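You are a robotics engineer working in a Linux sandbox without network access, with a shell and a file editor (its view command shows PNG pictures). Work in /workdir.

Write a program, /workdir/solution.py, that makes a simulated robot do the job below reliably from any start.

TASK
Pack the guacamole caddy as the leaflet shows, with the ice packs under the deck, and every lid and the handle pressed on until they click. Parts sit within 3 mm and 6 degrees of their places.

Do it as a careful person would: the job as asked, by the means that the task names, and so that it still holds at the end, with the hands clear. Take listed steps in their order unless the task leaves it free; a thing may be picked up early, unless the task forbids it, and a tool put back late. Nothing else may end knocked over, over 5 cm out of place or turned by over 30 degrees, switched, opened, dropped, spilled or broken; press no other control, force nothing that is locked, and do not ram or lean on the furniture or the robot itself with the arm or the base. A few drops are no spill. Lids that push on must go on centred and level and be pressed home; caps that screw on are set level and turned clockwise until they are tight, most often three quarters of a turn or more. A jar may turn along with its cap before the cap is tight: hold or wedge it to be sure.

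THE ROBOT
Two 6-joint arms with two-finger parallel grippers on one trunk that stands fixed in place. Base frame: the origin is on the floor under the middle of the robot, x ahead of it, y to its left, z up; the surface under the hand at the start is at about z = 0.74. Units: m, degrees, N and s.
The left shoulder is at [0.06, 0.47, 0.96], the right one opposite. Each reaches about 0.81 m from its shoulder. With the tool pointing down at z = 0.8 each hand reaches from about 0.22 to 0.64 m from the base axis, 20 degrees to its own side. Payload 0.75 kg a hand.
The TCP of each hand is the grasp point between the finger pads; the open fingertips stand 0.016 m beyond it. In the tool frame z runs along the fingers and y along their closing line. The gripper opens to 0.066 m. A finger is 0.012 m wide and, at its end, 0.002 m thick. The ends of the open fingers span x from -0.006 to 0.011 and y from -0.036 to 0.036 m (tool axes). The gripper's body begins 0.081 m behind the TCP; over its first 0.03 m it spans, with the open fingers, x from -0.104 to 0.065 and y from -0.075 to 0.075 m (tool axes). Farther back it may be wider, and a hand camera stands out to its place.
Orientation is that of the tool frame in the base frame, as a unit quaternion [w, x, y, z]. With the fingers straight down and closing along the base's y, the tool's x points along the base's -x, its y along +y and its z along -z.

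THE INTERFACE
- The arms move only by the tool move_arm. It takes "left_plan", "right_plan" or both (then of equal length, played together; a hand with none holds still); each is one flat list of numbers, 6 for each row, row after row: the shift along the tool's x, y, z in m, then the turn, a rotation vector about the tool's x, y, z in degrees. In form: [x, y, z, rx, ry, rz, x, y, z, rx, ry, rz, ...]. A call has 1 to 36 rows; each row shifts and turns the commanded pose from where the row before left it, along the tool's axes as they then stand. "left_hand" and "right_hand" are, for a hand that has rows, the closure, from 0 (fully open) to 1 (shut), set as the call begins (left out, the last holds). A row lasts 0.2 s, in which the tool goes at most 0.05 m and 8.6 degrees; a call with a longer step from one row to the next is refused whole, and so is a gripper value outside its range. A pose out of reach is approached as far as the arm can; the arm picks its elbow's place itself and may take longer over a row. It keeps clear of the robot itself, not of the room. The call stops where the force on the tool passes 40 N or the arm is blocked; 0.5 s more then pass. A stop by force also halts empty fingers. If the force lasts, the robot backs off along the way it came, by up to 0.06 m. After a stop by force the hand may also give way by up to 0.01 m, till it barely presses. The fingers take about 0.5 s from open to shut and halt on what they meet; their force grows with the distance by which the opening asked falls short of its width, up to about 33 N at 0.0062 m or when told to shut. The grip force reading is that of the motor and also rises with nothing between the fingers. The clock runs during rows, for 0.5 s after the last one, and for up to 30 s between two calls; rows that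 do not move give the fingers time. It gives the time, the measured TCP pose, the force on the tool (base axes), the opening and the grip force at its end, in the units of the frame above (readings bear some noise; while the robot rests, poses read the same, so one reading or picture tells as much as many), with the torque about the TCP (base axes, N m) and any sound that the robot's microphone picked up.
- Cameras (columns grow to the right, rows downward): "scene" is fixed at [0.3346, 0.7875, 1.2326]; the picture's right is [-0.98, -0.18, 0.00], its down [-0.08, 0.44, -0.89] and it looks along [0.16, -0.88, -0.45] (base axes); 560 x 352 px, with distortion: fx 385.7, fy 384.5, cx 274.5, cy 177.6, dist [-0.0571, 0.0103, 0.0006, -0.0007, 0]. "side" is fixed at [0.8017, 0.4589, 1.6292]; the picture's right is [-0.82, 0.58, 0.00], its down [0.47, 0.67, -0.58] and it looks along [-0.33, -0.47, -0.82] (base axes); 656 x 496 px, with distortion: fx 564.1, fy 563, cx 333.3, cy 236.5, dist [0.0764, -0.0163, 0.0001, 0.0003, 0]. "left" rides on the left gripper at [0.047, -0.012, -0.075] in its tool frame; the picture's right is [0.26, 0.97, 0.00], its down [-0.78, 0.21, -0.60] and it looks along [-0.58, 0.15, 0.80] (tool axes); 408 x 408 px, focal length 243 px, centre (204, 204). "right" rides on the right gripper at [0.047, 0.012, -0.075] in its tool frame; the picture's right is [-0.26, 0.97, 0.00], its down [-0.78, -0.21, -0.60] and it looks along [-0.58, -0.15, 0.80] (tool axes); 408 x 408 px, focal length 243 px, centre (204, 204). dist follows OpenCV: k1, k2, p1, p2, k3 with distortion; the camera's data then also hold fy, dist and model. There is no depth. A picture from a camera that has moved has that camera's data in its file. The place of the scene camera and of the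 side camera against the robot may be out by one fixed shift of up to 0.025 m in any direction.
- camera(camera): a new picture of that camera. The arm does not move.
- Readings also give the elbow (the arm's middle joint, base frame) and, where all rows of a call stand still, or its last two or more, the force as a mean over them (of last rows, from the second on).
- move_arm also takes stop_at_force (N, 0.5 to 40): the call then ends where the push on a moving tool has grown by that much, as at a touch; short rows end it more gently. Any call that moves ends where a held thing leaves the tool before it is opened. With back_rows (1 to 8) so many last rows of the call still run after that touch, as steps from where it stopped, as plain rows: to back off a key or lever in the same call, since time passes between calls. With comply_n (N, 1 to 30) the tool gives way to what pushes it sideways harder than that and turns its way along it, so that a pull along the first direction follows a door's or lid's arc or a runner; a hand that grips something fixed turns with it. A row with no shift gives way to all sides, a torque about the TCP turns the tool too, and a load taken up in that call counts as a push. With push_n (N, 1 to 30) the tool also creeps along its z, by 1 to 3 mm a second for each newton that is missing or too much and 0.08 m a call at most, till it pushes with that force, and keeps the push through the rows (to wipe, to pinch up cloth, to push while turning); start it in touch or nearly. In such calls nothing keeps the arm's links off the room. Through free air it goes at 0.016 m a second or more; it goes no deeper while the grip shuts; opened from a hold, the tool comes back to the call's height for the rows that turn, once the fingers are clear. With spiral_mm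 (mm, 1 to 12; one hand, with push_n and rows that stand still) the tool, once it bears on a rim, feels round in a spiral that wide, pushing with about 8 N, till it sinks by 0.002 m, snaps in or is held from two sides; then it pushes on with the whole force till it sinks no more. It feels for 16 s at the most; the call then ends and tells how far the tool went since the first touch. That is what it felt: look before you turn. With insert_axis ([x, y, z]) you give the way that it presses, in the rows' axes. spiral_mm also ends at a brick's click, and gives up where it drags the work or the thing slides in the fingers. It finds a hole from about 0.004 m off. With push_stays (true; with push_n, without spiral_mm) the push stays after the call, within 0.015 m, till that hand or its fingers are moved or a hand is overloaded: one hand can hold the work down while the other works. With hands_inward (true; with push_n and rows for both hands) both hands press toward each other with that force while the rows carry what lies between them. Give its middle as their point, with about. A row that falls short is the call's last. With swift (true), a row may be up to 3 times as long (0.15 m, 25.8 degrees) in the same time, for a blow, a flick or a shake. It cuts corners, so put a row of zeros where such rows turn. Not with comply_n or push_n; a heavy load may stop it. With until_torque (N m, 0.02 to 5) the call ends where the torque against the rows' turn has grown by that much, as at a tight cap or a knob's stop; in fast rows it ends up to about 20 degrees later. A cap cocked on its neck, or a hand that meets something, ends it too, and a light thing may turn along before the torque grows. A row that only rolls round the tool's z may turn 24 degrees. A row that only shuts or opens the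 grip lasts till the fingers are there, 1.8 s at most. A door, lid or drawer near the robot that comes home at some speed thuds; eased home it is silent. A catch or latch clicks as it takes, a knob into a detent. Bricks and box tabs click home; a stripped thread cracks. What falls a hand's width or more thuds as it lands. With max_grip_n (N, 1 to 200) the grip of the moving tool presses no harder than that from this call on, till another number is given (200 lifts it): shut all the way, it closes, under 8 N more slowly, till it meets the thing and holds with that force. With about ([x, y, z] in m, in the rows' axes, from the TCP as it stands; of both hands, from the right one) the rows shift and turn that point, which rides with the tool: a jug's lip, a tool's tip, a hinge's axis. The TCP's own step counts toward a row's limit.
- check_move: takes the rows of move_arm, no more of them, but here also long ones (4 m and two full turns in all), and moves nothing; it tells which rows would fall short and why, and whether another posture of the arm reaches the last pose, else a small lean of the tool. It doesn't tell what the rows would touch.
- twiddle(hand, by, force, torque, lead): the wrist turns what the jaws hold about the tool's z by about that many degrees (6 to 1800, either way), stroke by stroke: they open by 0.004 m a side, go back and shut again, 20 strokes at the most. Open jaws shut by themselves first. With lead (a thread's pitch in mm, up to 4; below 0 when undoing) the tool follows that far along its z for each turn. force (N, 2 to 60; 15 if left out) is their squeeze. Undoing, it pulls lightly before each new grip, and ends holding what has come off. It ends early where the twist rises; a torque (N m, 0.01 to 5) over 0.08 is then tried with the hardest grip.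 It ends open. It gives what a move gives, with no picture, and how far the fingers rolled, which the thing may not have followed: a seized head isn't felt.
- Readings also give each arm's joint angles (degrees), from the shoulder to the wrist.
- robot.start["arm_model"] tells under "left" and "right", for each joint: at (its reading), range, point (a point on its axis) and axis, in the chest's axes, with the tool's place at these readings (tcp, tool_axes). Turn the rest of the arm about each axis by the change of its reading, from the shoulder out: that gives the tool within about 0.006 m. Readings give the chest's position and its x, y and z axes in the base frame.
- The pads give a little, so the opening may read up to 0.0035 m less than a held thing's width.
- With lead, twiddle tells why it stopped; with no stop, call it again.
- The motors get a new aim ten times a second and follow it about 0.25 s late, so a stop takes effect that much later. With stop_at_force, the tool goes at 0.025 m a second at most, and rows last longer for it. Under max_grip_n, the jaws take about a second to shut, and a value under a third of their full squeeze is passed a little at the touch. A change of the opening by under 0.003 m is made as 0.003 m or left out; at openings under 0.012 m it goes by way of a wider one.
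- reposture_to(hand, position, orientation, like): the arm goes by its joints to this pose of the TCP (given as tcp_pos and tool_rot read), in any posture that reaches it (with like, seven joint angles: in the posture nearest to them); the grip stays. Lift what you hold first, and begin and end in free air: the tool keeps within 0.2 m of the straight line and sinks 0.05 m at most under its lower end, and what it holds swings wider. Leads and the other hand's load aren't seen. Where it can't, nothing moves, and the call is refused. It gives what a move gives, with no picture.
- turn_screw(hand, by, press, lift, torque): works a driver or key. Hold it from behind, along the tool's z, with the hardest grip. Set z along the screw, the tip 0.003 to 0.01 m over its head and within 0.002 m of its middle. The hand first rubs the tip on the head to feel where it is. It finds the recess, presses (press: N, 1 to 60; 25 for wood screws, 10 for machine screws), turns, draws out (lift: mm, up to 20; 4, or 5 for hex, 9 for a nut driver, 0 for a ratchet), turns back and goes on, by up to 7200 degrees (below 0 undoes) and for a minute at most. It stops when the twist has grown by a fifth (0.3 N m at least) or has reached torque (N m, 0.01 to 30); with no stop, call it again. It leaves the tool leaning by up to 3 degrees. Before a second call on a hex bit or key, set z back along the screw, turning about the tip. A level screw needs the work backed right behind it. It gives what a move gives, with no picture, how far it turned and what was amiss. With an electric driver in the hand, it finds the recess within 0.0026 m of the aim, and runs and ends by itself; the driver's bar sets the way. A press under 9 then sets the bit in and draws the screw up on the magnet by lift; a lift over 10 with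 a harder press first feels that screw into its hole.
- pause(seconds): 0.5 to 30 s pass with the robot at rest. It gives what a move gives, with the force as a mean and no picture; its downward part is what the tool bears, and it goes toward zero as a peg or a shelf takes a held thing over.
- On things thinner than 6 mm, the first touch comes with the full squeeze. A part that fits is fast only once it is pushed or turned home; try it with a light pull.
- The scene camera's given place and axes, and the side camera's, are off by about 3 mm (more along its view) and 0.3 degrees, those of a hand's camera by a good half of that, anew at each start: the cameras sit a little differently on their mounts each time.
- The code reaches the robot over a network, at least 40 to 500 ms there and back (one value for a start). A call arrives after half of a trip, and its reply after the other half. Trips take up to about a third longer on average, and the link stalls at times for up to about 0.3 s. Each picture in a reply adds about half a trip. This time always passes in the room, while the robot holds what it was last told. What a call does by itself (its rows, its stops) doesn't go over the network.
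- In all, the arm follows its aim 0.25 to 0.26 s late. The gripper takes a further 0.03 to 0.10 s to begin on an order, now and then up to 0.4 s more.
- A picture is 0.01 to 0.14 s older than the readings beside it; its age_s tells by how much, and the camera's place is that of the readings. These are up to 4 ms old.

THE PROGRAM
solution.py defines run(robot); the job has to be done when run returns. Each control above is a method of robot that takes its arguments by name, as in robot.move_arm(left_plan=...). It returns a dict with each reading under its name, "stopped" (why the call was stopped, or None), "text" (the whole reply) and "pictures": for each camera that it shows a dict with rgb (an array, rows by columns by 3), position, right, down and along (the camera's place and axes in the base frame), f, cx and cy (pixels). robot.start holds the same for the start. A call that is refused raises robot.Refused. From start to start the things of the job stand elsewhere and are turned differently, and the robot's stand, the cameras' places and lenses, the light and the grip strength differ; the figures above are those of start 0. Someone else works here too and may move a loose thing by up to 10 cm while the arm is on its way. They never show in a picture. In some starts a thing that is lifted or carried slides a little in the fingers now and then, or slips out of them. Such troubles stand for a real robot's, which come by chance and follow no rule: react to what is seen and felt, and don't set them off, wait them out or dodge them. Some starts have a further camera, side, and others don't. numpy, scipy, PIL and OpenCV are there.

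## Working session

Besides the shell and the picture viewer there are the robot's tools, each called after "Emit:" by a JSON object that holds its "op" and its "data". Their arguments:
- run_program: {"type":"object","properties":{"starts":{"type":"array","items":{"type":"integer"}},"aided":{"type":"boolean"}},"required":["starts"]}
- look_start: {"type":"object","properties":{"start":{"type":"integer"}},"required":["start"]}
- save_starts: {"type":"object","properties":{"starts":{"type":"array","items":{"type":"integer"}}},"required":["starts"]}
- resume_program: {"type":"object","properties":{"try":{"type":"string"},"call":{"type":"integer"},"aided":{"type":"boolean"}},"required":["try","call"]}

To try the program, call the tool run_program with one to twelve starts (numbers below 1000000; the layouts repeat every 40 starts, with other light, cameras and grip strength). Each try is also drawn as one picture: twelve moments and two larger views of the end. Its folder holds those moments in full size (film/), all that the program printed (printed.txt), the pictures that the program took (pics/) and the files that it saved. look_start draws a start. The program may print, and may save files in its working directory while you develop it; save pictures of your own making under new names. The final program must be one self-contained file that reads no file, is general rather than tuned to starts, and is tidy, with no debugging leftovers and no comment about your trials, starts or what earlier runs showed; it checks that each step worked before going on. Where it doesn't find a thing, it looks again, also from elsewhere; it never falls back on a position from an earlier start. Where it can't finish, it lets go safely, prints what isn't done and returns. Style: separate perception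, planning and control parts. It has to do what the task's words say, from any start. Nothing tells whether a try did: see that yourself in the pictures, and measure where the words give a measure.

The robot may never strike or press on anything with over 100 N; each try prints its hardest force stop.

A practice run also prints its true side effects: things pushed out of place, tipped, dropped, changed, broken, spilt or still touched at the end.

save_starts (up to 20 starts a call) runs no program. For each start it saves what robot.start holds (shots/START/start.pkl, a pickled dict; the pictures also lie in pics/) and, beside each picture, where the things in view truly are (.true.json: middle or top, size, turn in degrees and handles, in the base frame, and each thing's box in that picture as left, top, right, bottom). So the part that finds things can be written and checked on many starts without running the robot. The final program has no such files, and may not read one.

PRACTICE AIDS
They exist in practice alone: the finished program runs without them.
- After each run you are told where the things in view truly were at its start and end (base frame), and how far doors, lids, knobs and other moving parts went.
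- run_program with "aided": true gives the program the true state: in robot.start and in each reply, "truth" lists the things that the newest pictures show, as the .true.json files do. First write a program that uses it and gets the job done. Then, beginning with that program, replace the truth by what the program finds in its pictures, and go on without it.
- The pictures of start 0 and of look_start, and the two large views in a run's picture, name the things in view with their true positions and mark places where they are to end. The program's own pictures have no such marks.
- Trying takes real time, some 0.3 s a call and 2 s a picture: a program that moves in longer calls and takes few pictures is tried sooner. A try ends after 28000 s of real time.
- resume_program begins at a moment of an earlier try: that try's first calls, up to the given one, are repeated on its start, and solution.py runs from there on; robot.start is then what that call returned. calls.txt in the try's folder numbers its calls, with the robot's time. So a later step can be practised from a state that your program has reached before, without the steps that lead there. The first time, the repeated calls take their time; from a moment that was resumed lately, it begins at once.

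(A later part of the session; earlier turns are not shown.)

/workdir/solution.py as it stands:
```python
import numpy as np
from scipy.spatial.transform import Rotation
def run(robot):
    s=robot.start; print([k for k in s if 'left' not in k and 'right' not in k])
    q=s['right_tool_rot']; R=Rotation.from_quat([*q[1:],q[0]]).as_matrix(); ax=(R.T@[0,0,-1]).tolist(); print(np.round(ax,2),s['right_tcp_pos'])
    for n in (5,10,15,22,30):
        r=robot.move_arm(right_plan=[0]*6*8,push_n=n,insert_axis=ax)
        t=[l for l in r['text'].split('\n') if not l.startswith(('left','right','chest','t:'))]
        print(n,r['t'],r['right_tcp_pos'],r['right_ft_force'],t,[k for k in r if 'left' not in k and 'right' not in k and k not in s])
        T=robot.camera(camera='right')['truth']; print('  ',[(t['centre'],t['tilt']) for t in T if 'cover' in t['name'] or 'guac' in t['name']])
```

```bash
cd /workdir && cat src/h_task.py src/z_dev.py
```

```text
# ======================================================================
# The job
# ======================================================================

PATIENCE = 8
SURVEY = {"left": [(0.26, 0.06, 1.05, 0, 0), (0.43, 0.06, 1.0, -10, 18), (0.48, 0.27, 1.0, 0, 14), (0.26, 0.33, 1.05, 0, 0)],
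          "right": [(0.26, -0.45, 1.05, 0, 0), (0.48, -0.46, 1.0, 0, 14), (0.46, -0.2, 1.0, 10, 14), (0.26, -0.2, 1.05, 0, 0)]}


class Packer:
    """Works through the leaflet, one step at a time; each step starts from whatever the last one left."""

    def __init__(self, robot):
        self.robot, self.left, self.right = robot, Arm(robot, "left"), Arm(robot, "right")
        self.left.peer, self.right.peer = self.right, self.left
        self.scene = Scene([self.left, self.right])
        self.planner = Planner(self.scene)
        self.hands = Hands(self.scene, self.planner)
        self.seats, self.packed = leaflet(self.scene), []
        self.berthed, self.failures = False, 0

    def survey(self):
        views = []
        for arm in self.scene.arms:
            for x, y, z, azimuth, pitch in SURVEY[arm.side]:
                arm.glide(self.planner.tucked(arm, pointing((x, y, z), azimuth, pitch)), 0.04)
                views.append(View(arm, arm.picture()))
        self.scene.open_with(views)

    def seek(self, part):
        """Looks for a part from one viewpoint after another, beginning where it was last."""
        for arm, point in self.planner.round(part.world()[:3, 3]):
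            if not part.found:
                self.hands.visit(arm, point, part, (0.2, 0.25, 0.3))
        if not part.found:
            raise Trouble(f"the {part.kind} is nowhere to be seen")

    def stage(self, part, grasps, goal, bodies, limit=np.inf):
        """Puts a part on the table, from where the right hand brings it to a goal for less than limit; else False."""
        plan = self.planner.relay(part, grasps, self.right, goal, bodies)
        if plan is None or plan[2] > limit:
            return False
        if self.hands.load is not part:
            self.hands.take(part, plan[0])
        self.hands.set_down(plan[1])
        return True

    def put_aside(self):
        """Frees the hand that holds something."""
        part, grasp = self.hands.load, self.hands.grasp
        if part is self.scene.base:
            self.hands.release()
            self.scene.stand(part)
            return
        seat = next(seat for seat in self.seats[len(self.packed):] if seat.kind == part.kind)
        if not self.stage(part, [grasp], self.foresee(seat), []):
            raise Trouble(f"there is no room to put the {part.kind} down")

    def foresee(self, seat):
        """About where a seat will be once the base is in reach and the parts below it are in."""
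        if seat.carrier is self.scene.base:
            return (seat.carrier.world() if self.berthed else self.planner.reserved[-1][1]) @ seat.pose
        return self.foresee(next(each for each in self.seats if each.kind == seat.carrier.kind)) @ seat.pose

    def fetch_base(self):
        """One step toward having the base within the right hand's reach: clears a part away, or draws the base."""
        base = self.scene.base
        berth, blocking = self.planner.berth(self.right, base)
        self.planner.reserved = [(base.shape, pose) for pose in self.planner.sweep(base.world(), berth)]
        if blocking:
            part = blocking[0]
            goal = self.foresee(next(seat for seat in self.seats if seat.kind == part.kind))
            if not self.stage(part, self.planner.grasps(part, self.scene.arms), goal, []):
                raise Trouble(f"the {part.kind} can't be cleared away")
            return
        grasp = self.planner.transfer(base, self.planner.grasps(base, [self.right]), berth)
        if grasp is None:
            raise Trouble("the base can't be reached")
        self.hands.draw(base, grasp, berth)
        self.planner.reserved, self.berthed = [], True

    def fill(self, seat):
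        """One step toward filling a seat: brings a part into it, or nearer."""
        goal, part = place_of(seat), self.hands.load
        if part is None:
            part = min((each for each in self.scene.of_kind(seat.kind) if each not in self.packed),
                       key=lambda each: (each.parent is None, not each.found, each.world()[0, 3]))
            self.seek(part)
            grasps = self.planner.grasps(part, self.scene.arms)
            grasp = self.planner.transfer(part, grasps, goal)
            limit = grasp.cost - 2 if grasp else np.inf
            if limit > 9 and self.stage(part, grasps, goal, self.scene.bodies(part), limit):
                return
            if grasp is None:
                raise Trouble(f"the {part.kind} can't be reached")
            self.hands.take(part, grasp)
        self.hands.insert(seat)
        self.hands.verify(self.hands.grasp.arm, part, seat)
        self.packed.append(part)
        self.failures = 0

    def step(self):
        seat, load = self.seats[len(self.packed)], self.hands.load
        if self.scene.ground is None:
            self.survey()
            for part in self.scene.parts:
                self.seek(part)
        elif load and (self.failures % 2 == 0 or load.kind != seat.kind or not self.berthed):
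            self.put_aside()
        elif not self.scene.base.found:
            self.seek(self.scene.base)
        elif not self.berthed:
            self.fetch_base()
        else:
            self.fill(seat)

    def work(self):
        while len(self.packed) < len(self.seats) and self.failures < PATIENCE:
            try:
                self.step()
            except (Trouble, self.robot.Refused) as trouble:
                print(f"Trying again: {trouble}")
                self.failures += 1

    def finish(self):
        """Leaves the hands empty and clear, and says what is left undone."""
        for action in (self.put_aside, self.hands.release):
            if self.hands.load:
                with suppress(Trouble, self.robot.Refused):
                    action()
        for arm in self.scene.arms:
            with suppress(Trouble, self.robot.Refused):
                self.hands.park(arm)
        undone = [seat.kind for seat in self.seats[len(self.packed):]]
        print(f"Not packed: {', '.join(undone)}." if undone else "The caddy is packed.")


def run(robot):
    packer = Packer(robot)
    packer.work()
    packer.finish()


# ---------------- dev hooks ----------------
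import sys,os,pickle,time,traceback,types,json
np.set_printoptions(linewidth=200,suppress=True,precision=1)
DEV=json.loads('@@DEV@@')
KINDS={'ice':'ice','deck':'deck','guacamole':'tub','cup lid':'lid','cover':'cover','shaker':'shaker','handle':'handle','caddy':'base','red':'red','purple':'purple','cilantro':'green','yellow':'yellow'}
class Log:
    f=None; n=0; t=0; truth={}; pics=0; last=None
def log(*a):
    Log.f.write(' '.join(('%.1f'%x if isinstance(x,(float,np.floating)) else str(x)) for x in a)+'\n'); Log.f.flush()
def mmdeg(s): return np.r_[s[:3]*1000,np.degrees(s[3:])]
class Spy:
    def __init__(s,r): s.r=r; s.start=r.start; s.Refused=r.Refused
    def __getattr__(s,n):
        def call(**k):
            rep=getattr(s.r,n)(**k); Log.n+=1; Log.t=rep.get('t',Log.t); Log.last=rep
            extra=[l for l in rep['text'].split('\n') if any(w in l.lower() for w in('short','reach','slid','left the'))]
            extra+=[rep['heard']] if 'heard' in rep else []
            if rep['stopped'] or extra: log('   !call',Log.n,n,rep['stopped'],extra)
            return rep
        return call
def overlay(view,bodies,scale=2,gamma=.8):
    im=(255*(np.clip(view.image[...,::-1],0,255)/255.)**gamma).astype(np.uint8)
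    e=(view.free>0)&grown(view.free==0,1); im[e]=(0,0,255)
    im=cv2.resize(im,None,fx=scale,fy=scale,interpolation=cv2.INTER_CUBIC)
    for k,(sh,po) in enumerate(bodies):
        if sample(view.free,view.project(carry(po,sh.hull))).mean()<.03: continue
        P,uv,n,c=view.outline(sh,po,bodies[:k]+bodies[k+1:])
        for (u,v),ci in zip(uv,c): cv2.circle(im,(int(((u+.5)*scale-.5)*16),int(((v+.5)*scale-.5)*16)),12,(255,0,255) if ci else (0,255,255),-1,cv2.LINE_AA,4)
    return np.ascontiguousarray(im[::-1,::-1])
class Pk(pickle.Pickler):
    def persistent_id(s,o):
        if isinstance(o,Spy): return ('robot',0)
        if isinstance(o,View): return ('view',(o.arm.side,o.focal,tuple(o.centre)))
        if isinstance(o,Shape):
            for k,v in SHAPES.items():
                if v is o: return ('shape',k)
            for k,v in MARKS.items():
                if v is o: return ('mark',k)
        if isinstance(o,type) and globals().get(o.__name__) is o and o.__name__ in OWN: return ('class',o.__name__)
def stub(k):
    v=View.__new__(View); v.side,v.focal,v.centre=k[0],k[1],np.array(k[2]); v.image=np.zeros((408,408,1),np.uint8); return v
def mend(sc):
    if not hasattr(sc,'views'): sc.views={a:stub((a.side,243.,(203.5,203.5))) for a in sc.arms}
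    for a,v in sc.views.items(): v.arm,v.q=a,a.q
    for p in sc.parts:
        if 'found' not in p.__dict__: p.found=p.local is not None
        p.size=p.shape.high[1]
    sc.arms[0].peer,sc.arms[1].peer=sc.arms[::-1]
class Un(pickle.Unpickler):
    def persistent_load(s,p): return {'robot':lambda k:s.robot,'none':lambda k:None,'view':stub,'shape':SHAPES.get,'mark':MARKS.get,'class':globals().get}[p[0]](p[1])
OWN=['Packer','Hands','Planner','Scene','Part','Arm','Linkage','Friction','Ground','Seat','Grip','Grasp']
def dump(o,name):
    with open(name,'wb') as f: Pk(f).dump(o)
def undump(name,robot):
    with open(name,'rb') as f:
        u=Un(f); u.robot=robot; o=u.load(); mend(o['scene'] if isinstance(o,dict) else o.scene); return o
def show(x):
    if isinstance(x,Part): return x.kind
    if isinstance(x,Arm): return x.side
    if isinstance(x,Grasp): return '%s%s/h%.0f/p%.0f/c%.1f'%(x.arm.side,x.grip.at,x.grip.heading,np.degrees(np.arccos(-x.hold[2,2])),x.cost)
    if isinstance(x,Seat): return 'seat%s'%(place_of(x)[:3,3]*1000)
    if isinstance(x,np.ndarray) and x.shape==(4,4): return '%s/az%.0f/p%.0f'%(x[:3,3]*1000,np.degrees(np.arctan2(-x[0,1],x[1,1])),np.degrees(np.arccos(np.clip(abs(x[2,2]),0,1))))
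    if isinstance(x,(float,np.floating)): return '%.4g'%x
    if isinstance(x,(int,bool,np.bool_,str)): return str(x)
    return ''
def trace(cls,name,ind,ret=False):
    f=getattr(cls,name)
    def g(self,*a,**k):
        log(' '*ind+'#%d t%.0f %s'%(Log.n,Log.t,name),*map(show,a))
        try: r=f(self,*a,**k)
        except Trouble as e:
            if not getattr(e,'told',0): e.told=1; log('#%d TROUBLE'%Log.n,e)
            raise
        if ret: log(' '*ind+'-> %s'%name,show(r))
        return r
    setattr(cls,name,g)
def hook():
    for n in('take','insert','set_down','draw','verify','visit'): trace(Hands,n,0)
    for n in('release','travel','align'): trace(Hands,n,1)
    trace(Hands,'snap',1,True); trace(Planner,'lookout',2,True)
    for n in('fill','fetch_base','seek','put_aside'): trace(Packer,n,0)
    sink0=Hands.sink; watch0=Hands.watch
    def sink(self,goal,mouth):
        m=misfit(self.load,goal); sink0(self,goal,mouth); log(' #%d SINK'%Log.n,self.load.kind,'from',m*1000,'to',misfit(self.load,goal)*1000,'left',above(self.load,goal)*1000)
    def watch(self,carrier):
        d=lambda:'%.2f'%(self.load.doubt(self.scene.between(self.load,carrier))*1000)
        b=d(); watch0(self,carrier); log('   doubt',b,d())
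    Hands.sink=sink; Hands.watch=watch
    lev0=Scene.level
    def level(self,p,c,h):
        s=next(s for s in leaflet(self) if s.kind==p.kind and s.carrier is c and distance(place_of(s),p.world())<.02); rel=inverse(place_of(s))@p.world()
        log('SEATED',p.kind,rel[:3,3]*1000,'tilt',tilt_of(rel),'yaw',wrap(yaw_of(rel),p.period or 1)); lev0(self,p,c,h)
    Scene.level=level
    def moved(name):
        f=getattr(Arm,name)
        def g(self,*a,**k):
            b=self.world(); f(self,*a,**k); w=self.world()
            goal=a[0] if name=='trim' else a[0][-1] if name=='follow' else b
            if name=='trim': e=gap(w@frame(a[1]),goal@frame(a[1]))
            else: e=gap(w,goal)
            log('    #%d %s'%(Log.n,name),show(a[0]) if name in('jaws','press') else '','moved',(w-b)[:3,3]*1000,'err',mmdeg(e),'F',self.force,'w',self.width*1000)
        setattr(Arm,name,g)
    for n in('trim','follow','press','jaws'): moved(n)
    send0=Arm.send
    def send(self,aims):
        q0=self.q; r=send0(self,aims)
        with open('moves.pkl','ab') as f: pickle.dump(dict(n=Log.n,side=self.side,q0=q0,aims=np.array(aims),q=self.q,w=self.width,F=self.force,stopped=self.stopped,target=getattr(Log,'target',None),state=self.friction.state.copy(),held=getattr(Log,'held',None)),f)
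        return r
    Arm.send=send
    drive0=Arm.drive
    def drive(self,track,*a,**k):
        Log.target=track[-1]; drive0(self,track,*a,**k); Log.target=None
    Arm.drive=drive
    att0=Scene.attach
    def attach(self,part,parent):
        att0(self,part,parent); Log.held=next((p.kind for p in self.parts if p.parent in self.arms),None)
    Scene.attach=attach
    rec0=Scene.recover
    def recover(self,view,part):
        fits.clear(); b=part.world(); rec0(self,view,part); log('     recover',part.kind,*fits,part.seen_in is view,mmdeg(gap(part.world(),b)))
    Scene.recover=recover
    pic0=Arm.picture
    def picture(self):
        p=pic0(self); Log.pics+=1; Log.pic=p
        if Log.pics<=8: Log.sv=getattr(Log,'sv',[])+[dict(side=self.side,pic=p,width=self.width)]
        return p
    Arm.picture=picture
    acc0=Scene.accept; meas0=Scene.measure; fits=[]
    def measure(self,view,part,start=None):
        r=meas0(self,view,part,start)
        if r: fits.append('%s:%d/%.2f'%(part.kind[:3],r.count,r.support))
        return r
    Scene.measure=measure
    study0=Scene.study
    def study(self,view,least=.7):
        if not hasattr(self,'live'): return study0(self,view,least)
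        fits.clear(); dump(dict(scene=self,arm=view.arm,pic=Log.pic,truth=Log.last.get('truth')),'look%03d.pkl'%Log.n)
        held=[p for p in self.parts if p.parent in self.arms]; before=[p.local for p in held]
        study0(self,view,least)
        log('   #%d look'%Log.n,view.arm.side,*fits,*['inhand%s'%mmdeg(gap(p.local,b)) for p,b in zip(held,before)])
        T=Log.last.get('truth')
        if T:
            E={}
            for p in self.parts:
                if p.found and p.seen_in is view:
                    c=carry(p.world(),Z*p.shape.high[2]/2); ts=[t for t in T if next((v for n,v in KINDS.items() if n in t['name']),0)==p.kind]
                    if ts:
                        t=min(ts,key=lambda t:np.linalg.norm(c-t['centre'])); E[p]='%s%s'%(p.kind[:3],np.round((c-t['centre'])*1000).astype(int))+('t%.0f/%d'%(tilt_of(p.world()),t['tilt']) if t['tilt'] or tilt_of(p.world())>1 else '')
            log('      err',*E.values())
        cv2.imwrite('look%03d.jpg'%Log.n,overlay(view,self.bodies()))
    Scene.study=study
    open0=Scene.open_with
    def open_with(self,views):
        pickle.dump(dict(start=self.arms[0].robot.start,pics=Log.sv),open('survey.pkl','wb')); open0(self,views); self.live=1
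        log('survey missing',[p.kind for p in self.parts if not p.found])
        cv2.imwrite('survey.jpg',np.vstack([np.hstack([(v.refresh(),overlay(v,self.bodies(),1))[1] for v in views[i:i+4]]) for i in(0,4)]))
    Scene.open_with=open_with
    step0=Packer.step
    def step(self):
        dump(self,'ckpt%03d.pkl'%Log.n); log('== call',Log.n,'t',Log.t,'packed',len(self.packed),'cpu',time.process_time())
        if len(self.packed)>=DEV.get('until',99): raise SystemExit
        if self.failures>=DEV.get('fails',99): raise SystemExit
        step0(self)
    Packer.step=step
run_plain=run
def run(robot):
    Log.f=open('log.txt','w'); hook(); spy=Spy(robot); t0=time.time()
    try:
        if robot.start.get('t',0)>0:
            Log.n=int(DEV['ckpt'].split('ckpt')[-1][:3]); P=undump(DEV['ckpt'],spy); P.seats=leaflet(P.scene)
            if not hasattr(P,'failures'):
                P.failures=0; P.robot=spy; P.hands.load=None
                for p,t in zip(P.packed,P.seats): P.scene.level(p,t.carrier,t.pose[2,3])
            P.work(); P.finish()
        else: run_plain(spy)
    except SystemExit: pass
    except Exception:
        tb=traceback.format_exc(); log(tb); print(tb[-400:])
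    print('calls',Log.n,'pics',Log.pics,'t',Log.t,'real %.0f cpu %.0f'%(time.time()-t0,time.process_time()))
```

```bash
cd /workdir && python build.py ckpt=017_start0/ckpt415.pkl fails=2 && cat build.py && cat src/a_geometry.py src/b_parts.py
```

```text
2064 lines {'ckpt': '/workdir/runs/017_start0/ckpt415.pkl', 'fails': 2}
import sys,glob,json
final='final' in sys.argv
opt=dict(a.split('=') for a in sys.argv[1:] if '=' in a)
opt={k:int(v) if v.isdigit() else v for k,v in opt.items()}
if 'ckpt' in opt: opt['ckpt']='/workdir/runs/'+opt['ckpt']
s=''.join(open(f).read() for f in sorted(glob.glob('/workdir/src/*.py')) if not(final and 'z_dev' in f))
s=s.replace('@@DEV@@',json.dumps(opt)); compile(s,'solution.py','exec'); open('/workdir/solution.py','w').write(s); print(len(s.split('\n')),'lines',opt)
from collections import namedtuple
from contextlib import suppress
from copy import copy
from itertools import product

import cv2
import numpy as np
from scipy.spatial.transform import Rotation

MM = 0.001
X, Y, Z = np.eye(3)

# ======================================================================
# Geometry
# ======================================================================


def spin(vector):
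    return cv2.Rodrigues(np.array(vector, float))[0]


def turn(axis, degrees):
    return spin(np.asarray(axis, float) * np.radians(degrees))


def rotvec(rot):
    return Rotation.from_matrix(rot).as_rotvec()


def frame(pos=(0, 0, 0), rot=None):
    pose = np.eye(4)
    pose[:3, 3] = pos
    if rot is not None:
        pose[:3, :3] = rot
    return pose


def flat(x, y, z, yaw=0.0):
    return frame((x, y, z), turn(Z, yaw))


def inverse(pose):
    return frame(-pose[:3, :3].T @ pose[:3, 3], pose[:3, :3].T)


def carry(pose, points):
    return np.asarray(points, float) @ pose[:3, :3].T + pose[:3, 3]


def nudged(pose, step):
    """The pose shifted by step[:3] and turned about its own origin by step[3:], in outer axes."""
    return frame(pose[:3, 3] + step[:3], spin(step[3:]) @ pose[:3, :3])


def raised(pose, height):
    return frame(pose[:3, 3] + height * Z, pose[:3, :3])


def gap(pose, origin):
    """The step that nudges origin to pose."""
    return np.r_[pose[:3, 3] - origin[:3, 3], rotvec(pose[:3, :3] @ origin[:3, :3].T)]


def distance(pose, other):
    return np.linalg.norm(pose[:3, 3] - other[:3, 3])


def transport(offset):
    """Turns a small step of a body, given at its origin, into the step at this offset from it."""
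    matrix = np.eye(6)
    matrix[:3, 3:] = np.cross(np.eye(3), offset).T
    return matrix


def pointing(pos, azimuth=0.0, pitch=0.0, lean=0.0):
    """A tool pose: fingers down, tipped forward by pitch and sideways by lean, the camera facing the azimuth."""
    return frame(pos, turn(Z, azimuth) @ turn(Y, 180 - pitch) @ turn(X, lean))


def yaw_of(pose):
    return np.degrees(np.arctan2(pose[1, 0] - pose[0, 1], pose[0, 0] + pose[1, 1]))


def tilt_of(pose):
    return np.degrees(np.arccos(np.clip(pose[2, 2], -1, 1)))


def wrap(degrees, period=360.0):
    return (degrees + period / 2) % period - period / 2


def spread(shift, lift, tilt, yaw):
    """Standard deviations of a step, from millimetres and degrees."""
    return np.r_[shift * MM, shift * MM, lift * MM, np.radians([tilt, tilt, yaw])]


def unit(vector):
    return vector / np.maximum(np.linalg.norm(vector, axis=-1, keepdims=True), 1e-12)


class Loft:
    """A body of rounded rectangles stacked along z; a ring is (z, half x, half y, corner radius) in mm.

    A hollow loft is cut out of the solid ones. Rings named in creases show as a line from both sides,
    those named in unseen are never used as edges."""

    def __init__(self, rings, colour, at=(0, 0, 0), rot=None, hollow=False, creases=(), unseen=(), plain=False):
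        self.rings = np.array([r if len(r) == 4 else (r[0], r[1], r[1], r[1]) for r in rings], float) * MM
        self.pose = frame(np.array(at) * MM, rot)
        self.colour, self.hollow, self.plain = colour, hollow, plain
        z, a, b, r = (self.rings[:, i, None] for i in range(4))
        steps = 12 if r.max() > 12 * MM else 5
        angle = np.concatenate([np.linspace(0, 90, steps + 1) + 90 * k for k in range(4)])
        sign_x = np.repeat([1, -1, -1, 1], steps + 1)
        sign_y = np.repeat([1, 1, -1, -1], steps + 1)
        cos, sin = np.cos(np.radians(angle)), np.sin(np.radians(angle))
        grid = np.stack([sign_x * (a - r) + r * cos, sign_y * (b - r) + r * sin, z + 0 * cos], -1)
        middle = np.radians((angle + np.r_[angle[1:], 360]) / 2)
        along = np.stack([-np.sin(middle), np.cos(middle), 0 * middle], -1)
        ahead = np.roll(grid, -1, 1)
        normals = unit(np.cross(along, np.diff(grid + ahead, axis=0))) * (-1 if hollow else 1)
        cap = np.broadcast_to(Z, along.shape)[None]
        normals = np.concatenate([-cap, normals, cap])
        crease = np.isin(np.arange(len(grid)), np.array(creases, int) % len(grid))
        shown = ~np.isin(np.arange(len(grid)), np.array(unseen, int) % len(grid))
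        count = len(angle)
        sides = normals[1:-1]
        rows = [(grid[shown], ahead[shown], normals[:-1][shown], normals[1:][shown], np.repeat(crease[shown], count)),
                (grid[:-1], grid[1:], np.roll(sides, 1, 1), sides, np.zeros((len(grid) - 1) * count, bool))]
        start, end, left, right = (np.concatenate([row[i].reshape(-1, 3) for row in rows]) for i in range(4))
        keep = np.linalg.norm(end - start, axis=1) > 1e-6
        outward = self.pose[:3, :3].T
        self.lines = (carry(self.pose, start[keep]), carry(self.pose, end[keep]), left[keep] @ outward,
                      right[keep] @ outward, np.concatenate([row[4] for row in rows])[keep])
        self.points = carry(self.pose, grid.reshape(-1, 3))

    def distance(self, points):
        """Roughly how far points lie outside; below zero within."""
        local = (points - self.pose[:3, 3]) @ self.pose[:3, :3]
        z = local[..., 2]
        levels = self.rings[:, 0] + np.arange(len(self.rings)) * 1e-9
        a, b, r = (np.interp(z, levels, self.rings[:, i]) for i in (1, 2, 3))
        qx, qy = np.abs(local[..., 0]) - a + r, np.abs(local[..., 1]) - b + r
        side = np.hypot(np.maximum(qx, 0), np.maximum(qy, 0)) + np.minimum(np.maximum(qx, qy), 0) - r
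        end = np.maximum(levels[0] - z, z - levels[-1])
        if self.hollow:
            return np.maximum(side, end - 1 * MM)
        return np.hypot(np.maximum(side, 0), np.maximum(end, 0)) + np.minimum(np.maximum(side, end), 0)


class Shape:
    """A part's form: lofts in the part's frame, whose origin is the middle of its foot; hull is points all over it."""

    def __init__(self, *lofts):
        self.lofts = lofts
        self.points = np.concatenate([loft.points for loft in lofts])
        self.low, self.high = self.points.min(0), self.points.max(0)
        drawn = [loft for loft in lofts if not loft.plain]
        self.lines = [np.concatenate([loft.lines[i] for loft in drawn]) for i in range(5)]
        self.colours = np.concatenate([[loft.colour] * len(loft.lines[0]) for loft in drawn])
        hull = np.concatenate([np.linspace(a, b, int(np.linalg.norm(b - a) / (12 * MM)) + 1, endpoint=False)
                               for a, b in zip(*self.lines[:2])])
        self.hull = hull[np.unique(np.round(hull / (8 * MM)), axis=0, return_index=True)[1]]

    def distance(self, points):
        total = np.full(points.shape[:-1], np.inf)
        for loft in self.lofts:
            d = loft.distance(points)
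            total = np.maximum(total, -d) if loft.hollow else np.minimum(total, d)
        return total

    def room(self, points):
        """How far each point lies off the part; for points well clear of it, off its box."""
        room = np.linalg.norm(np.maximum(np.maximum(self.low - points, points - self.high), 0), axis=-1)
        near = room < 30 * MM
        if near.any():
            room[near] = self.distance(points[near])
        return room

    def blocks(self, eye, points):
        """Which of the points (in this part's frame) the part hides from the eye."""
        way = eye - points
        length = np.linalg.norm(way, axis=1)
        way = way / length[:, None]
        safe = np.where(np.abs(way) < 1e-9, 1e-9, way)
        t0, t1 = (self.low - points) / safe, (self.high - points) / safe
        enter = np.maximum(np.minimum(t0, t1).max(1), 1 * MM)
        leave = np.minimum(np.maximum(t0, t1).min(1), length)
        hit = np.flatnonzero(leave > enter)
        hidden = np.zeros(len(points), bool)
        if len(hit):
            counts = np.ceil((leave - enter)[hit] / (1.5 * MM)).astype(int)
            ray = np.repeat(hit, counts)
            index = np.arange(counts.sum()) - np.repeat(np.cumsum(counts) - counts, counts)
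            probes = points[ray] + way[ray] * (enter[ray] + (index + 0.5) * 1.5 * MM)[:, None]
            hidden[ray[self.distance(probes) < -0.25 * MM]] = True
        return hidden


# ======================================================================
# The kit, the leaflet's layout and the gripper
# ======================================================================

TABLE = 0.74
BOARD = TABLE + 12 * MM
WIDEST = 66 * MM
SIDES = (-1, 1)


def bevel(z, a, b, r, size, top=True):
    """Rings that round off a loft's top or bottom edge."""
    way = 1 if top else -1
    rings = [(z - way * size * (1 - np.sin(t)), *(max(v - size * (1 - np.cos(t)), 0.2) for v in (a, b, r)))
             for t in np.radians([0, 30, 60, 90])]
    return rings[::way]


def block(a, b, bottom, top, colour, at=(0, 0), r=0.1, **options):
    return Loft([(bottom, a, b, r), (top, a, b, r)], colour, (*at, 0), **{"creases": (1,), **options})


def rod(r, bottom, top, colour, at=(0, 0), **options):
    return block(r, r, bottom, top, colour, at, r, **options)


def bar(r, start, end, colour, **options):
    way = np.subtract(end, start)
    rot = turn(X, np.degrees(np.arctan2(-way[1], way[2])))
    return Loft([(0, r), (np.linalg.norm(way), r)], colour, start, rot, **options)


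def cup(colour):
    return Shape(Loft([(0, 21), (26, 22.5), (26.01, 24.9), (50, 24.9)], colour, creases=(3,), unseen=(1,)),
                 rod(23.3, 46, 50, "", hollow=True, unseen=(0,)))


CUP_HOLES = {"red": (36, -16), "purple": (36, -88), "green": (-36, -16), "yellow": (-36, -88)}
SHAKER_HOLE, TUB_SLOT, ICE_POCKET, SOCKET = (0, 29), (0, 82), 78, 140
BEND = [(115 + 25 * np.cos(t), 110 + 25 * np.sin(t)) for t in np.radians([0, 30, 60, 90])]

SHAPES = {
    "board": Shape(block(165, 430, 0, 12, "brown", r=15)),
    "stand": Shape(block(160, 900, 500, 920, "black")),
    "hand": Shape(block(92, 76, -220, -75, "black", (-28, 0)),
                  Loft([(-75, 30, 76, 2), (-48, 30, 62, 2), (16, 8, 36, 2)], "black")),
    "base": Shape(
        block(80, 131, 0, 57, "teal", r=8),
        block(77, 128, 4, 57, "teal", r=5, hollow=True, unseen=(0,)),
        *[rod(10.5, 25, 57, "teal", (0, s * SOCKET)) for s in SIDES],
        *[Loft([(28, 5.4), (54.5, 5.4), (57, 7.7)], "teal", (0, s * SOCKET, 0), hollow=True, creases=(1,), unseen=(0,))
          for s in SIDES],
        *[block(4.5, 14, 4, 44, "teal", (s * 72.5, t * 114), plain=True) for s in SIDES for t in SIDES]),
    "deck": Shape(
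        block(76, 127, 0, 8, "white", r=6),
        *[rod(23.3, 0, 8, "white", at, hollow=True) for at in CUP_HOLES.values()],
        rod(12.6, 0, 8, "white", SHAKER_HOLE, hollow=True),
        block(55, 25, 0, 8, "white", TUB_SLOT, hollow=True)),
    "ice": Shape(Loft(bevel(0, 27.5, 55, 4.5, 4, top=False) + bevel(18, 27.5, 55, 4.5, 4), "blue")),
    "tub": Shape(Loft([(0, 23.5, 53.5, 4.5), (27, 23.5, 53.5, 4.5), (27.01, 27, 57, 7), (50, 27, 57, 7)], "cream",
                      creases=(3,), unseen=(1,)),
                 block(25, 55, 46, 50, "cream", r=5, hollow=True, unseen=(0,))),
    "cover": Shape(Loft([(0, 30.5, 60.5, 7.5)] + bevel(10, 30.5, 60.5, 7.5, 3), "lime"),
                   Loft([(10, 6.5, 24, 2)] + bevel(24, 6.5, 24, 2, 1.5), "lime", unseen=(0,))),
    "lid": Shape(rod(28.5, 0, 9, "white"), rod(8, 9, 24, "white", unseen=(0,))),
    "shaker": Shape(rod(11.6, 0, 80, "orange", unseen=(0,)),
                    Loft([(80, 11.6)] + bevel(96, 11.6, 11.6, 11.6, 4), "steel", unseen=(0,))),
    "handle": Shape(
        bar(11, (0, -54, 135), (0, 54, 135), "teal"),
        *[bar(5, (0, s * a[0], a[1]), (0, s * b[0], b[1]), "steel", unseen=(0, 1), plain=a in BEND[:3])
          for s in SIDES for a, b in zip([(SOCKET, 0), *BEND], [*BEND, (54, 135)])]),
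    **{colour: cup(colour) for colour in CUP_HOLES},
}

KIT = ["base", "deck", "ice", "ice", "tub", "cover", *CUP_HOLES, "lid", "lid", "lid", "lid", "shaker", "handle"]
# The portion by whose colour a part is found, where that is not the whole of it.
MARKS = {"tub": Shape(block(25, 55, 44, 48, "avocado", r=4)), "shaker": Shape(rod(11.6, 10, 80, "orange")),
         "handle": Shape(bar(9, (0, -52, 135), (0, 52, 135), "teal"))}
# The turn after which a part looks the same; 0 for round ones.
PERIODS = {"deck": 360, "base": 180, "ice": 180, "tub": 180, "cover": 180, "handle": 180}

# Corners of a finger and of its carriage in the tool's frame, with y from the pad outward.
FINGER = np.array([(7.6, 0.7, 16), (7.6, 2.8, 16), (-2, 0.7, 16), (-2, 2.8, 16),
                   (25, 3, -48), (21.5, 27, -48), (-30, 9, -48), (-30, 29, -48)]) * MM
CARRIAGE = np.array([(x, y, z) for x, y in ((27, 2), (27, 31), (-30, 8), (-30, 31)) for z in (-47, -75)]) * MM


def jaw(corners, opening, side):
    return (corners + opening / 2 * Y) * [1, side, 1]
```

```bash
cd /workdir && cat src/d_scene.py
```

```text
# ======================================================================
# Perception: what is known of the whole scene
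# ======================================================================


SLIP = np.r_[0.6 * MM, 0.1 * MM, 0.6 * MM, np.radians([0.5, 1.5, 0.3])]


class Part:
    """A part of the kit. Its pose is kept against its parent: the room (None), a hand or the caddy's base."""

    def __init__(self, kind):
        self.kind, self.shape, self.period = kind, SHAPES[kind], PERIODS.get(kind, 0)
        self.mark = MARKS.get(kind, self.shape)
        self.size = self.shape.high[1]
        self.colour = self.mark.lofts[0].colour
        self.parent = self.seen_in = None
        self.local, self.found = flat(0.5, 0, BOARD), False

    def world(self):
        return self.local if self.parent is None else self.parent.world() @ self.local

    def ends(self):
        """The two ends of its foot, or twice its middle if it is round."""
        return np.outer(SIDES, Y) * self.size * (self.period > 0)

    def doubt(self, cov):
        """By how much an end may be off sideways, given the covariance of its pose."""
        levers = [transport(self.world()[:3, :3] @ end)[:2] for end in self.ends()]
        return np.sqrt(max(np.trace(lever @ cov @ lever.T) for lever in levers))


class Scene:
    """One Kalman filter over the errors of both arms' readings and the poses of all parts."""

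    def __init__(self, arms):
        self.arms, self.parts, self.ground = arms, [Part(kind) for kind in KIT], None
        ends = np.cumsum([0] + [len(Arm.SPREAD)] * len(arms) + [6] * len(self.parts))
        self.slots = {body: np.arange(a, b) for body, a, b in zip(arms + self.parts, ends, ends[1:])}
        self.cov = np.diag(np.r_[np.tile(Arm.SPREAD, len(arms)), np.zeros(6 * len(self.parts))] ** 2)
        self.postures = {arm: arm.q for arm in arms}
        self.base, self.views = self.of_kind("base")[0], {}

    def of_kind(self, kind):
        return [part for part in self.parts if part.kind == kind]

    def bodies(self, *without):
        return [(part.shape, part.world()) for part in self.parts if part.found and part not in without]

    def around(self, arm, *without):
        """The parts, and the other hand."""
        return self.bodies(*without) + [(SHAPES["hand"], arm.peer.world())]

    def save(self):
        return (self.cov.copy(), [arm.error.copy() for arm in self.arms],
                [(part.parent, part.local, part.found) for part in self.parts])

    def restore(self, state):
        self.cov = state[0].copy()
        for arm, error in zip(self.arms, state[1]):
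            arm.error = error.copy()
        for part, place in zip(self.parts, state[2]):
            part.parent, part.local, part.found = place

    def locate(self, body, q=None):
        """The pose of a hand, a part or the room, and how it moves with each entry of the state."""
        motion = np.zeros((6, len(self.cov)))
        if body is None:
            return np.eye(4), motion
        if body in self.arms:
            pose, motion[:, self.slots[body]] = body.locate(body.q if q is None else q)
            return pose, motion
        above, motion = self.locate(body.parent)
        pose = above @ body.local
        motion = transport(pose[:3, 3] - above[:3, 3]) @ motion
        motion[:, self.slots[body]] += np.kron(np.eye(2), above[:3, :3])
        return pose, motion

    def relate(self, part, body, q=None):
        """The poses of a part and of a body, and how the part moves against the body."""
        (pose, motion), (other, others) = self.locate(part), self.locate(body, q)
        return pose, other, motion - transport(pose[:3, 3] - other[:3, 3]) @ others

    def between(self, part, body):
        """The covariance of a part's pose against a body."""
        motion = self.relate(part, body)[2]
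        return motion @ self.cov @ motion.T

    def correct(self, part, body, local, info, pull=0, q=None):
        """Takes in a measurement of a part's pose against a body; info is its inverse covariance."""
        total = np.zeros(len(self.cov))
        for _ in range(2):
            pose, other, motion = self.relate(part, body, q)
            gain = self.cov @ motion.T @ np.linalg.inv(np.eye(6) + info @ motion @ self.cov @ motion.T)
            step = gain @ (pull + info @ (gap(other @ local, pose) + motion @ total)) - total
            total += step
            for arm in self.arms:
                arm.error += step[self.slots[arm]]
            for each in self.parts:
                each.local = nudged(each.local, step[self.slots[each]])
        self.cov -= gain @ info @ motion @ self.cov
        self.cov = (self.cov + self.cov.T) / 2

    def shake(self, body, deviations):
        """Allows that a part has moved against its parent, or a hand against its readings (base axes)."""
        axes = np.eye(3) if body in self.arms else self.locate(body.parent)[0][:3, :3].T
        noise, slots = np.kron(np.eye(2), axes) * deviations, self.slots[body][-6:]
        self.cov[np.ix_(slots, slots)] += noise @ noise.T

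    def age(self, arm, q):
        """Lets what was learnt at the last posture fade with the way that the arm has come."""
        keep = np.exp(-np.abs(q - self.postures[arm]).max() / 40 - 0.02)
        slots, self.postures[arm] = self.slots[arm][-6:], q
        arm.error[-6:] *= keep
        self.cov[slots] *= keep
        self.cov[:, slots] *= keep
        self.shake(arm, Arm.SPREAD[-6:] * np.sqrt(1 - keep ** 2))

    def attach(self, part, parent):
        for arm in self.arms:
            self.age(arm, arm.q)
        pose, above, motion = self.relate(part, parent)
        change = np.eye(len(self.cov))
        change[self.slots[part]] = np.kron(np.eye(2), above[:3, :3].T) @ motion
        self.cov = change @ self.cov @ change.T
        part.parent, part.local = parent, inverse(above) @ pose

    def pinch(self, part, arm, hold):
        """Lets a part ride on a hand whose fingers have drawn it to their middle and squared it, as in hold."""
        self.attach(part, arm)
        self.shake(part, spread(1.5, 0.5, 0.7, 1.5))
        hand = arm.world()
        rows = (np.kron(np.eye(2), hand[:3, :3].T) @ transport((hand - part.world())[:3, 3]))[[1, 5]]
        self.correct(part, arm, inverse(hold), rows.T @ np.diag([0.4 * MM, np.radians(1)] ** np.array(-2.0)) @ rows)

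    def slip(self, part, scale=1):
        """Allows that a held part has slid between the pads, or swung about their closing line."""
        noise, slots = transport(part.local[:3, 3] - 10 * MM * Z) * SLIP * scale, self.slots[part]
        self.cov[np.ix_(slots, slots)] += noise @ noise.T

    def assume(self, part, pose, deviations):
        """Starts anew on a part: it stands in the room at about this pose."""
        part.parent, part.local, part.found = None, pose, True
        self.cov[self.slots[part]] = self.cov[:, self.slots[part]] = 0
        self.shake(part, deviations)

    def lose(self, part):
        self.assume(part, part.world(), np.zeros(6))
        part.found = False

    def level(self, part, carrier, height):
        """Takes in that a part rests level on a carrier, at this height."""
        local = inverse(carrier.world()) @ part.world()
        info = np.diag(spread(1000, 0.3, 0.3, 1000) ** -2)
        self.correct(part, carrier, flat(*local[:2, 3], height, yaw_of(local)), info)

    def loosen(self, part):
        """Allows that a part has been pushed a little since it was last seen."""
        self.shake(part, spread(3, 0.5 + tilt_of(part.world()) / 8, 0.5 + tilt_of(part.world()) / 4, 3))

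    def resting(self, part, x, y, yaw):
        """How a part lies at this place, on the board, on the table or across the edge, and how sure that is."""
        pose, level, unsure = flat(x, y, BOARD, yaw), spread(15, 0.3, 0.2, 15), spread(15, 5, 9, 15)
        if part.kind == "deck":
            return flat(x, y, BOARD + 4 * MM, yaw), spread(15, 8, 1, 15)
        if self.ground is None or part.kind in ("base", "handle"):
            return pose, level
        beyond = self.ground.beyond(pose[:3, 3])
        outward, over = self.ground.board[:3, beyond.argmax()], beyond.max()
        outward = outward * np.sign(outward @ (pose - self.ground.board)[:3, 3])
        radius = (part.shape.points[part.shape.points[:, 2] < MM] @ pose[:3, :3].T @ outward).max()
        if over < 0:
            return pose, level if over < -10 * MM else unsure
        if over > radius:
            return flat(x, y, TABLE, yaw), level if over > radius + 10 * MM else unsure
        slope = np.arcsin(min((BOARD - TABLE) / (over + radius), 0.5))
        return nudged(pose, np.r_[-over * np.tan(slope) * Z, np.cross(Z, outward) * slope]), unsure

    def stand(self, part, within=np.inf):
        """Starts anew on a part that rests about where it is thought to be."""
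        pose, deviations = self.resting(part, *part.world()[:2, 3], yaw_of(part.world()))
        self.assume(part, pose, np.minimum(deviations, within))

    def hidden(self, view, part, pose):
        """The pixels that tell nothing of a part there, as others stand before it or have its colour."""
        mask = np.zeros(view.free.shape, bool)
        for other in self.parts:
            if other.found and other is not part:
                nearer = distance(other.world(), view.pose) < distance(pose, view.pose)
                if nearer or other.parent is part or other.colour == part.colour:
                    mask |= view.silhouette(other.shape, other.world())
        return mask

    def measure(self, view, part, start=None):
        """The best fit of a part to a picture, near where it is expected; None if the picture can't tell."""
        pose, hand, motion = self.relate(part, view.arm, view.q)
        view.pose, cov = hand @ view.arm.lens, motion @ self.cov @ motion.T + 1e-12 * np.eye(6)
        if sample(view.free, view.project(carry(pose, part.shape.hull))).mean() < 0.05:
            return None
        doubt = np.sqrt(cov[0, 0] + cov[1, 1])
        if start is None and doubt > max(0.1 * part.size, distance(pose, view.pose) / 60) and part.parent is None:
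            swing = 2.5 * np.degrees(np.sqrt(cov[5, 5])) * (part.period > 0)
            start, share, _ = view.match(part.mark, pose, 2.5 * doubt, swing, self.hidden(view, part, pose))
            if share < 0.4:
                return None
        start, others = pose if start is None else start, self.around(view.arm, part)
        fit = view.fit(part.shape, pose, cov, start, others)
        if fit and fit.support < 0.8:
            again = view.fit(part.shape, pose, cov, fit.pose, others, least=8)
            fit = again if again and again.support > fit.support else fit
        return fit

    def accept(self, view, part, fit):
        self.correct(part, view.arm, view.arm.lens @ inverse(view.pose) @ fit.pose, fit.info, fit.pull, view.q)
        view.pose, part.seen_in = view.arm.locate(view.q)[0] @ view.arm.lens, view

    def track(self, view, part, least):
        """Learns from a known part in a picture. False if it should show there and doesn't."""
        fit = self.measure(view, part)
        if fit and fit.support > least:
            self.accept(view, part, fit)
        return not (fit and fit.support < 0.55 and fit.count > 30)

    def recover(self, view, part):
        """Tries again on a part that didn't fit where it was expected, allowing for a greater move."""
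        before, first = self.save(), self.measure(view, part)
        for deviations in (spread(4, 4, 6, 6), spread(10, 10, 15, 15)) if first else ():
            self.shake(part, deviations)
            fit = self.measure(view, part)
            if fit and fit.support > 0.75 and fit.support * fit.count > first.support * first.count:
                return self.accept(view, part, fit)
            self.restore(before)

    def candidates(self, view, part):
        """Poses at which a part might lie, from patches of its colour that no other part accounts for."""
        places = view.ground(BOARD + (part.mark.low + part.mark.high)[2] / 2)
        patches = (view.chance[part.colour] * view.free > 0.5) & self.within(places)
        for other in self.parts:
            if other.found and other is not part and other.colour == part.colour:
                patches &= ~grown(view.silhouette(other.shape, other.world()), 3)
        _, _, stats, centres = cv2.connectedComponentsWithStats(np.uint8(grown(~grown(~patches, 1), 2)))
        width, length = np.sort(part.mark.high - part.mark.low)[1:]
        for index in np.argsort(-stats[1:, 4])[:6] + 1:
            place = places[round(centres[index, 1]), round(centres[index, 0])]
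            area = width * length * (view.focal / np.linalg.norm(place - view.pose[:3, 3])) ** 2
            if stats[index, 4] < 0.15 * area:
                continue
            pose = self.resting(part, *place[:2], 0)[0]
            hidden = self.hidden(view, part, pose)
            rough = view.match(part.mark, flat(*pose[:3, 3]), 0.4 * length, min(part.period / 2, 90), hidden)[0]
            nearest = yaw_of(part.world()) + wrap(yaw_of(rough) - yaw_of(part.world()), 180)
            for yaw in range(0, max(part.period, 1), 180):
                pose = self.resting(part, *rough[:2, 3], nearest + yaw)[0]
                pose, share, contrast = view.match(part.mark, pose, 0.15 * length, 10 * (part.period > 0), hidden)
                if share > 0.6 and contrast > 0.2 and self.within(pose[:3, 3]):
                    yield pose

    def within(self, places):
        """Whether places lie on the work area: the board, and the table before and beside it."""
        x, y = places[..., 0], places[..., 1]
        if self.ground is None:
            return (0.15 < x) & (x < 0.8) & (np.abs(y) < 0.8)
        beyond = self.ground.beyond(places)
        return (x > 0.15) & ((beyond[..., 0] < 0) | (x < self.ground.board[0, 3])) & (beyond[..., 1] < 0.15)

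    def search(self, view, part, least):
        """Looks for a part all over a picture. What was known of it stays if it is not found."""
        before, results = self.save(), []
        for pose in list(self.candidates(view, part)):
            self.assume(part, *self.resting(part, *pose[:2, 3], yaw_of(pose)))
            fit = self.measure(view, part, pose)
            if fit and fit.support > least and not self.crowds(part, fit.pose):
                results.append((fit, self.save()))
            self.restore(before)
        if results:
            fit, state = max(results, key=lambda result: result[0].support)
            self.restore(state)
            self.accept(view, part, fit)

    def crowds(self, part, pose):
        """Whether a part at this pose would share its room with one of its own colour."""
        return any(other.shape.distance(carry(inverse(other.world()) @ pose, part.shape.points)).min() < -3 * MM
                   for other in self.parts if other.found and other is not part and other.colour == part.colour)

    def turn_to(self, view):
        for arm in self.arms:
            self.age(arm, view.q if arm is view.arm else arm.q)
        view.refresh()
        self.views[view.arm] = view

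    def study(self, view, least=0.7):
        """Updates the scene from a picture: fits the parts that are known, and seeks the rest."""
        self.turn_to(view)
        amiss = [part for part in self.parts if part.found and not self.track(view, part, least)]
        for part in amiss:
            if part.parent is None and not self.track(view, part, least):
                self.search(view, part, least + 0.03)
        for kind in dict.fromkeys(KIT):
            for part in [part for part in self.of_kind(kind) if not part.found]:
                self.search(view, part, least + 0.03)
                if not part.found:
                    break

    def look(self, arm):
        view = View(arm, arm.picture())
        self.study(view)
        return view

    def agreement(self, view):
        """How well the scene explains a picture."""
        self.turn_to(view)
        fits = [self.measure(view, part) for part in self.parts if part.found]
        return sum(np.sqrt(fit.count) * (fit.support - 0.6) for fit in fits if fit)

    def open_with(self, views):
        """Works through the first pictures. As one early misfit can mislead all others, it does so in several orders."""
        for arm in self.arms:
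            arm.lens = fit_lens([view for view in views if view.arm is arm])
        blank, trials = self.save(), []
        for order in (views, views[::-1], views[2::3] + views[1::3] + views[::3]):
            self.restore(blank)
            for view in order:
                self.study(view, 0.8)
            trials.append((sum(map(self.agreement, views)), self.save()))
        self.restore(max(trials, key=lambda trial: trial[0])[1])
        self.ground = Ground(views, self.bodies())
        self.cov *= 4
        for part in self.parts:
            if part.found:
                self.stand(part)
        for view in views:
            self.study(view)
        self.ground = Ground(views, self.bodies())
```

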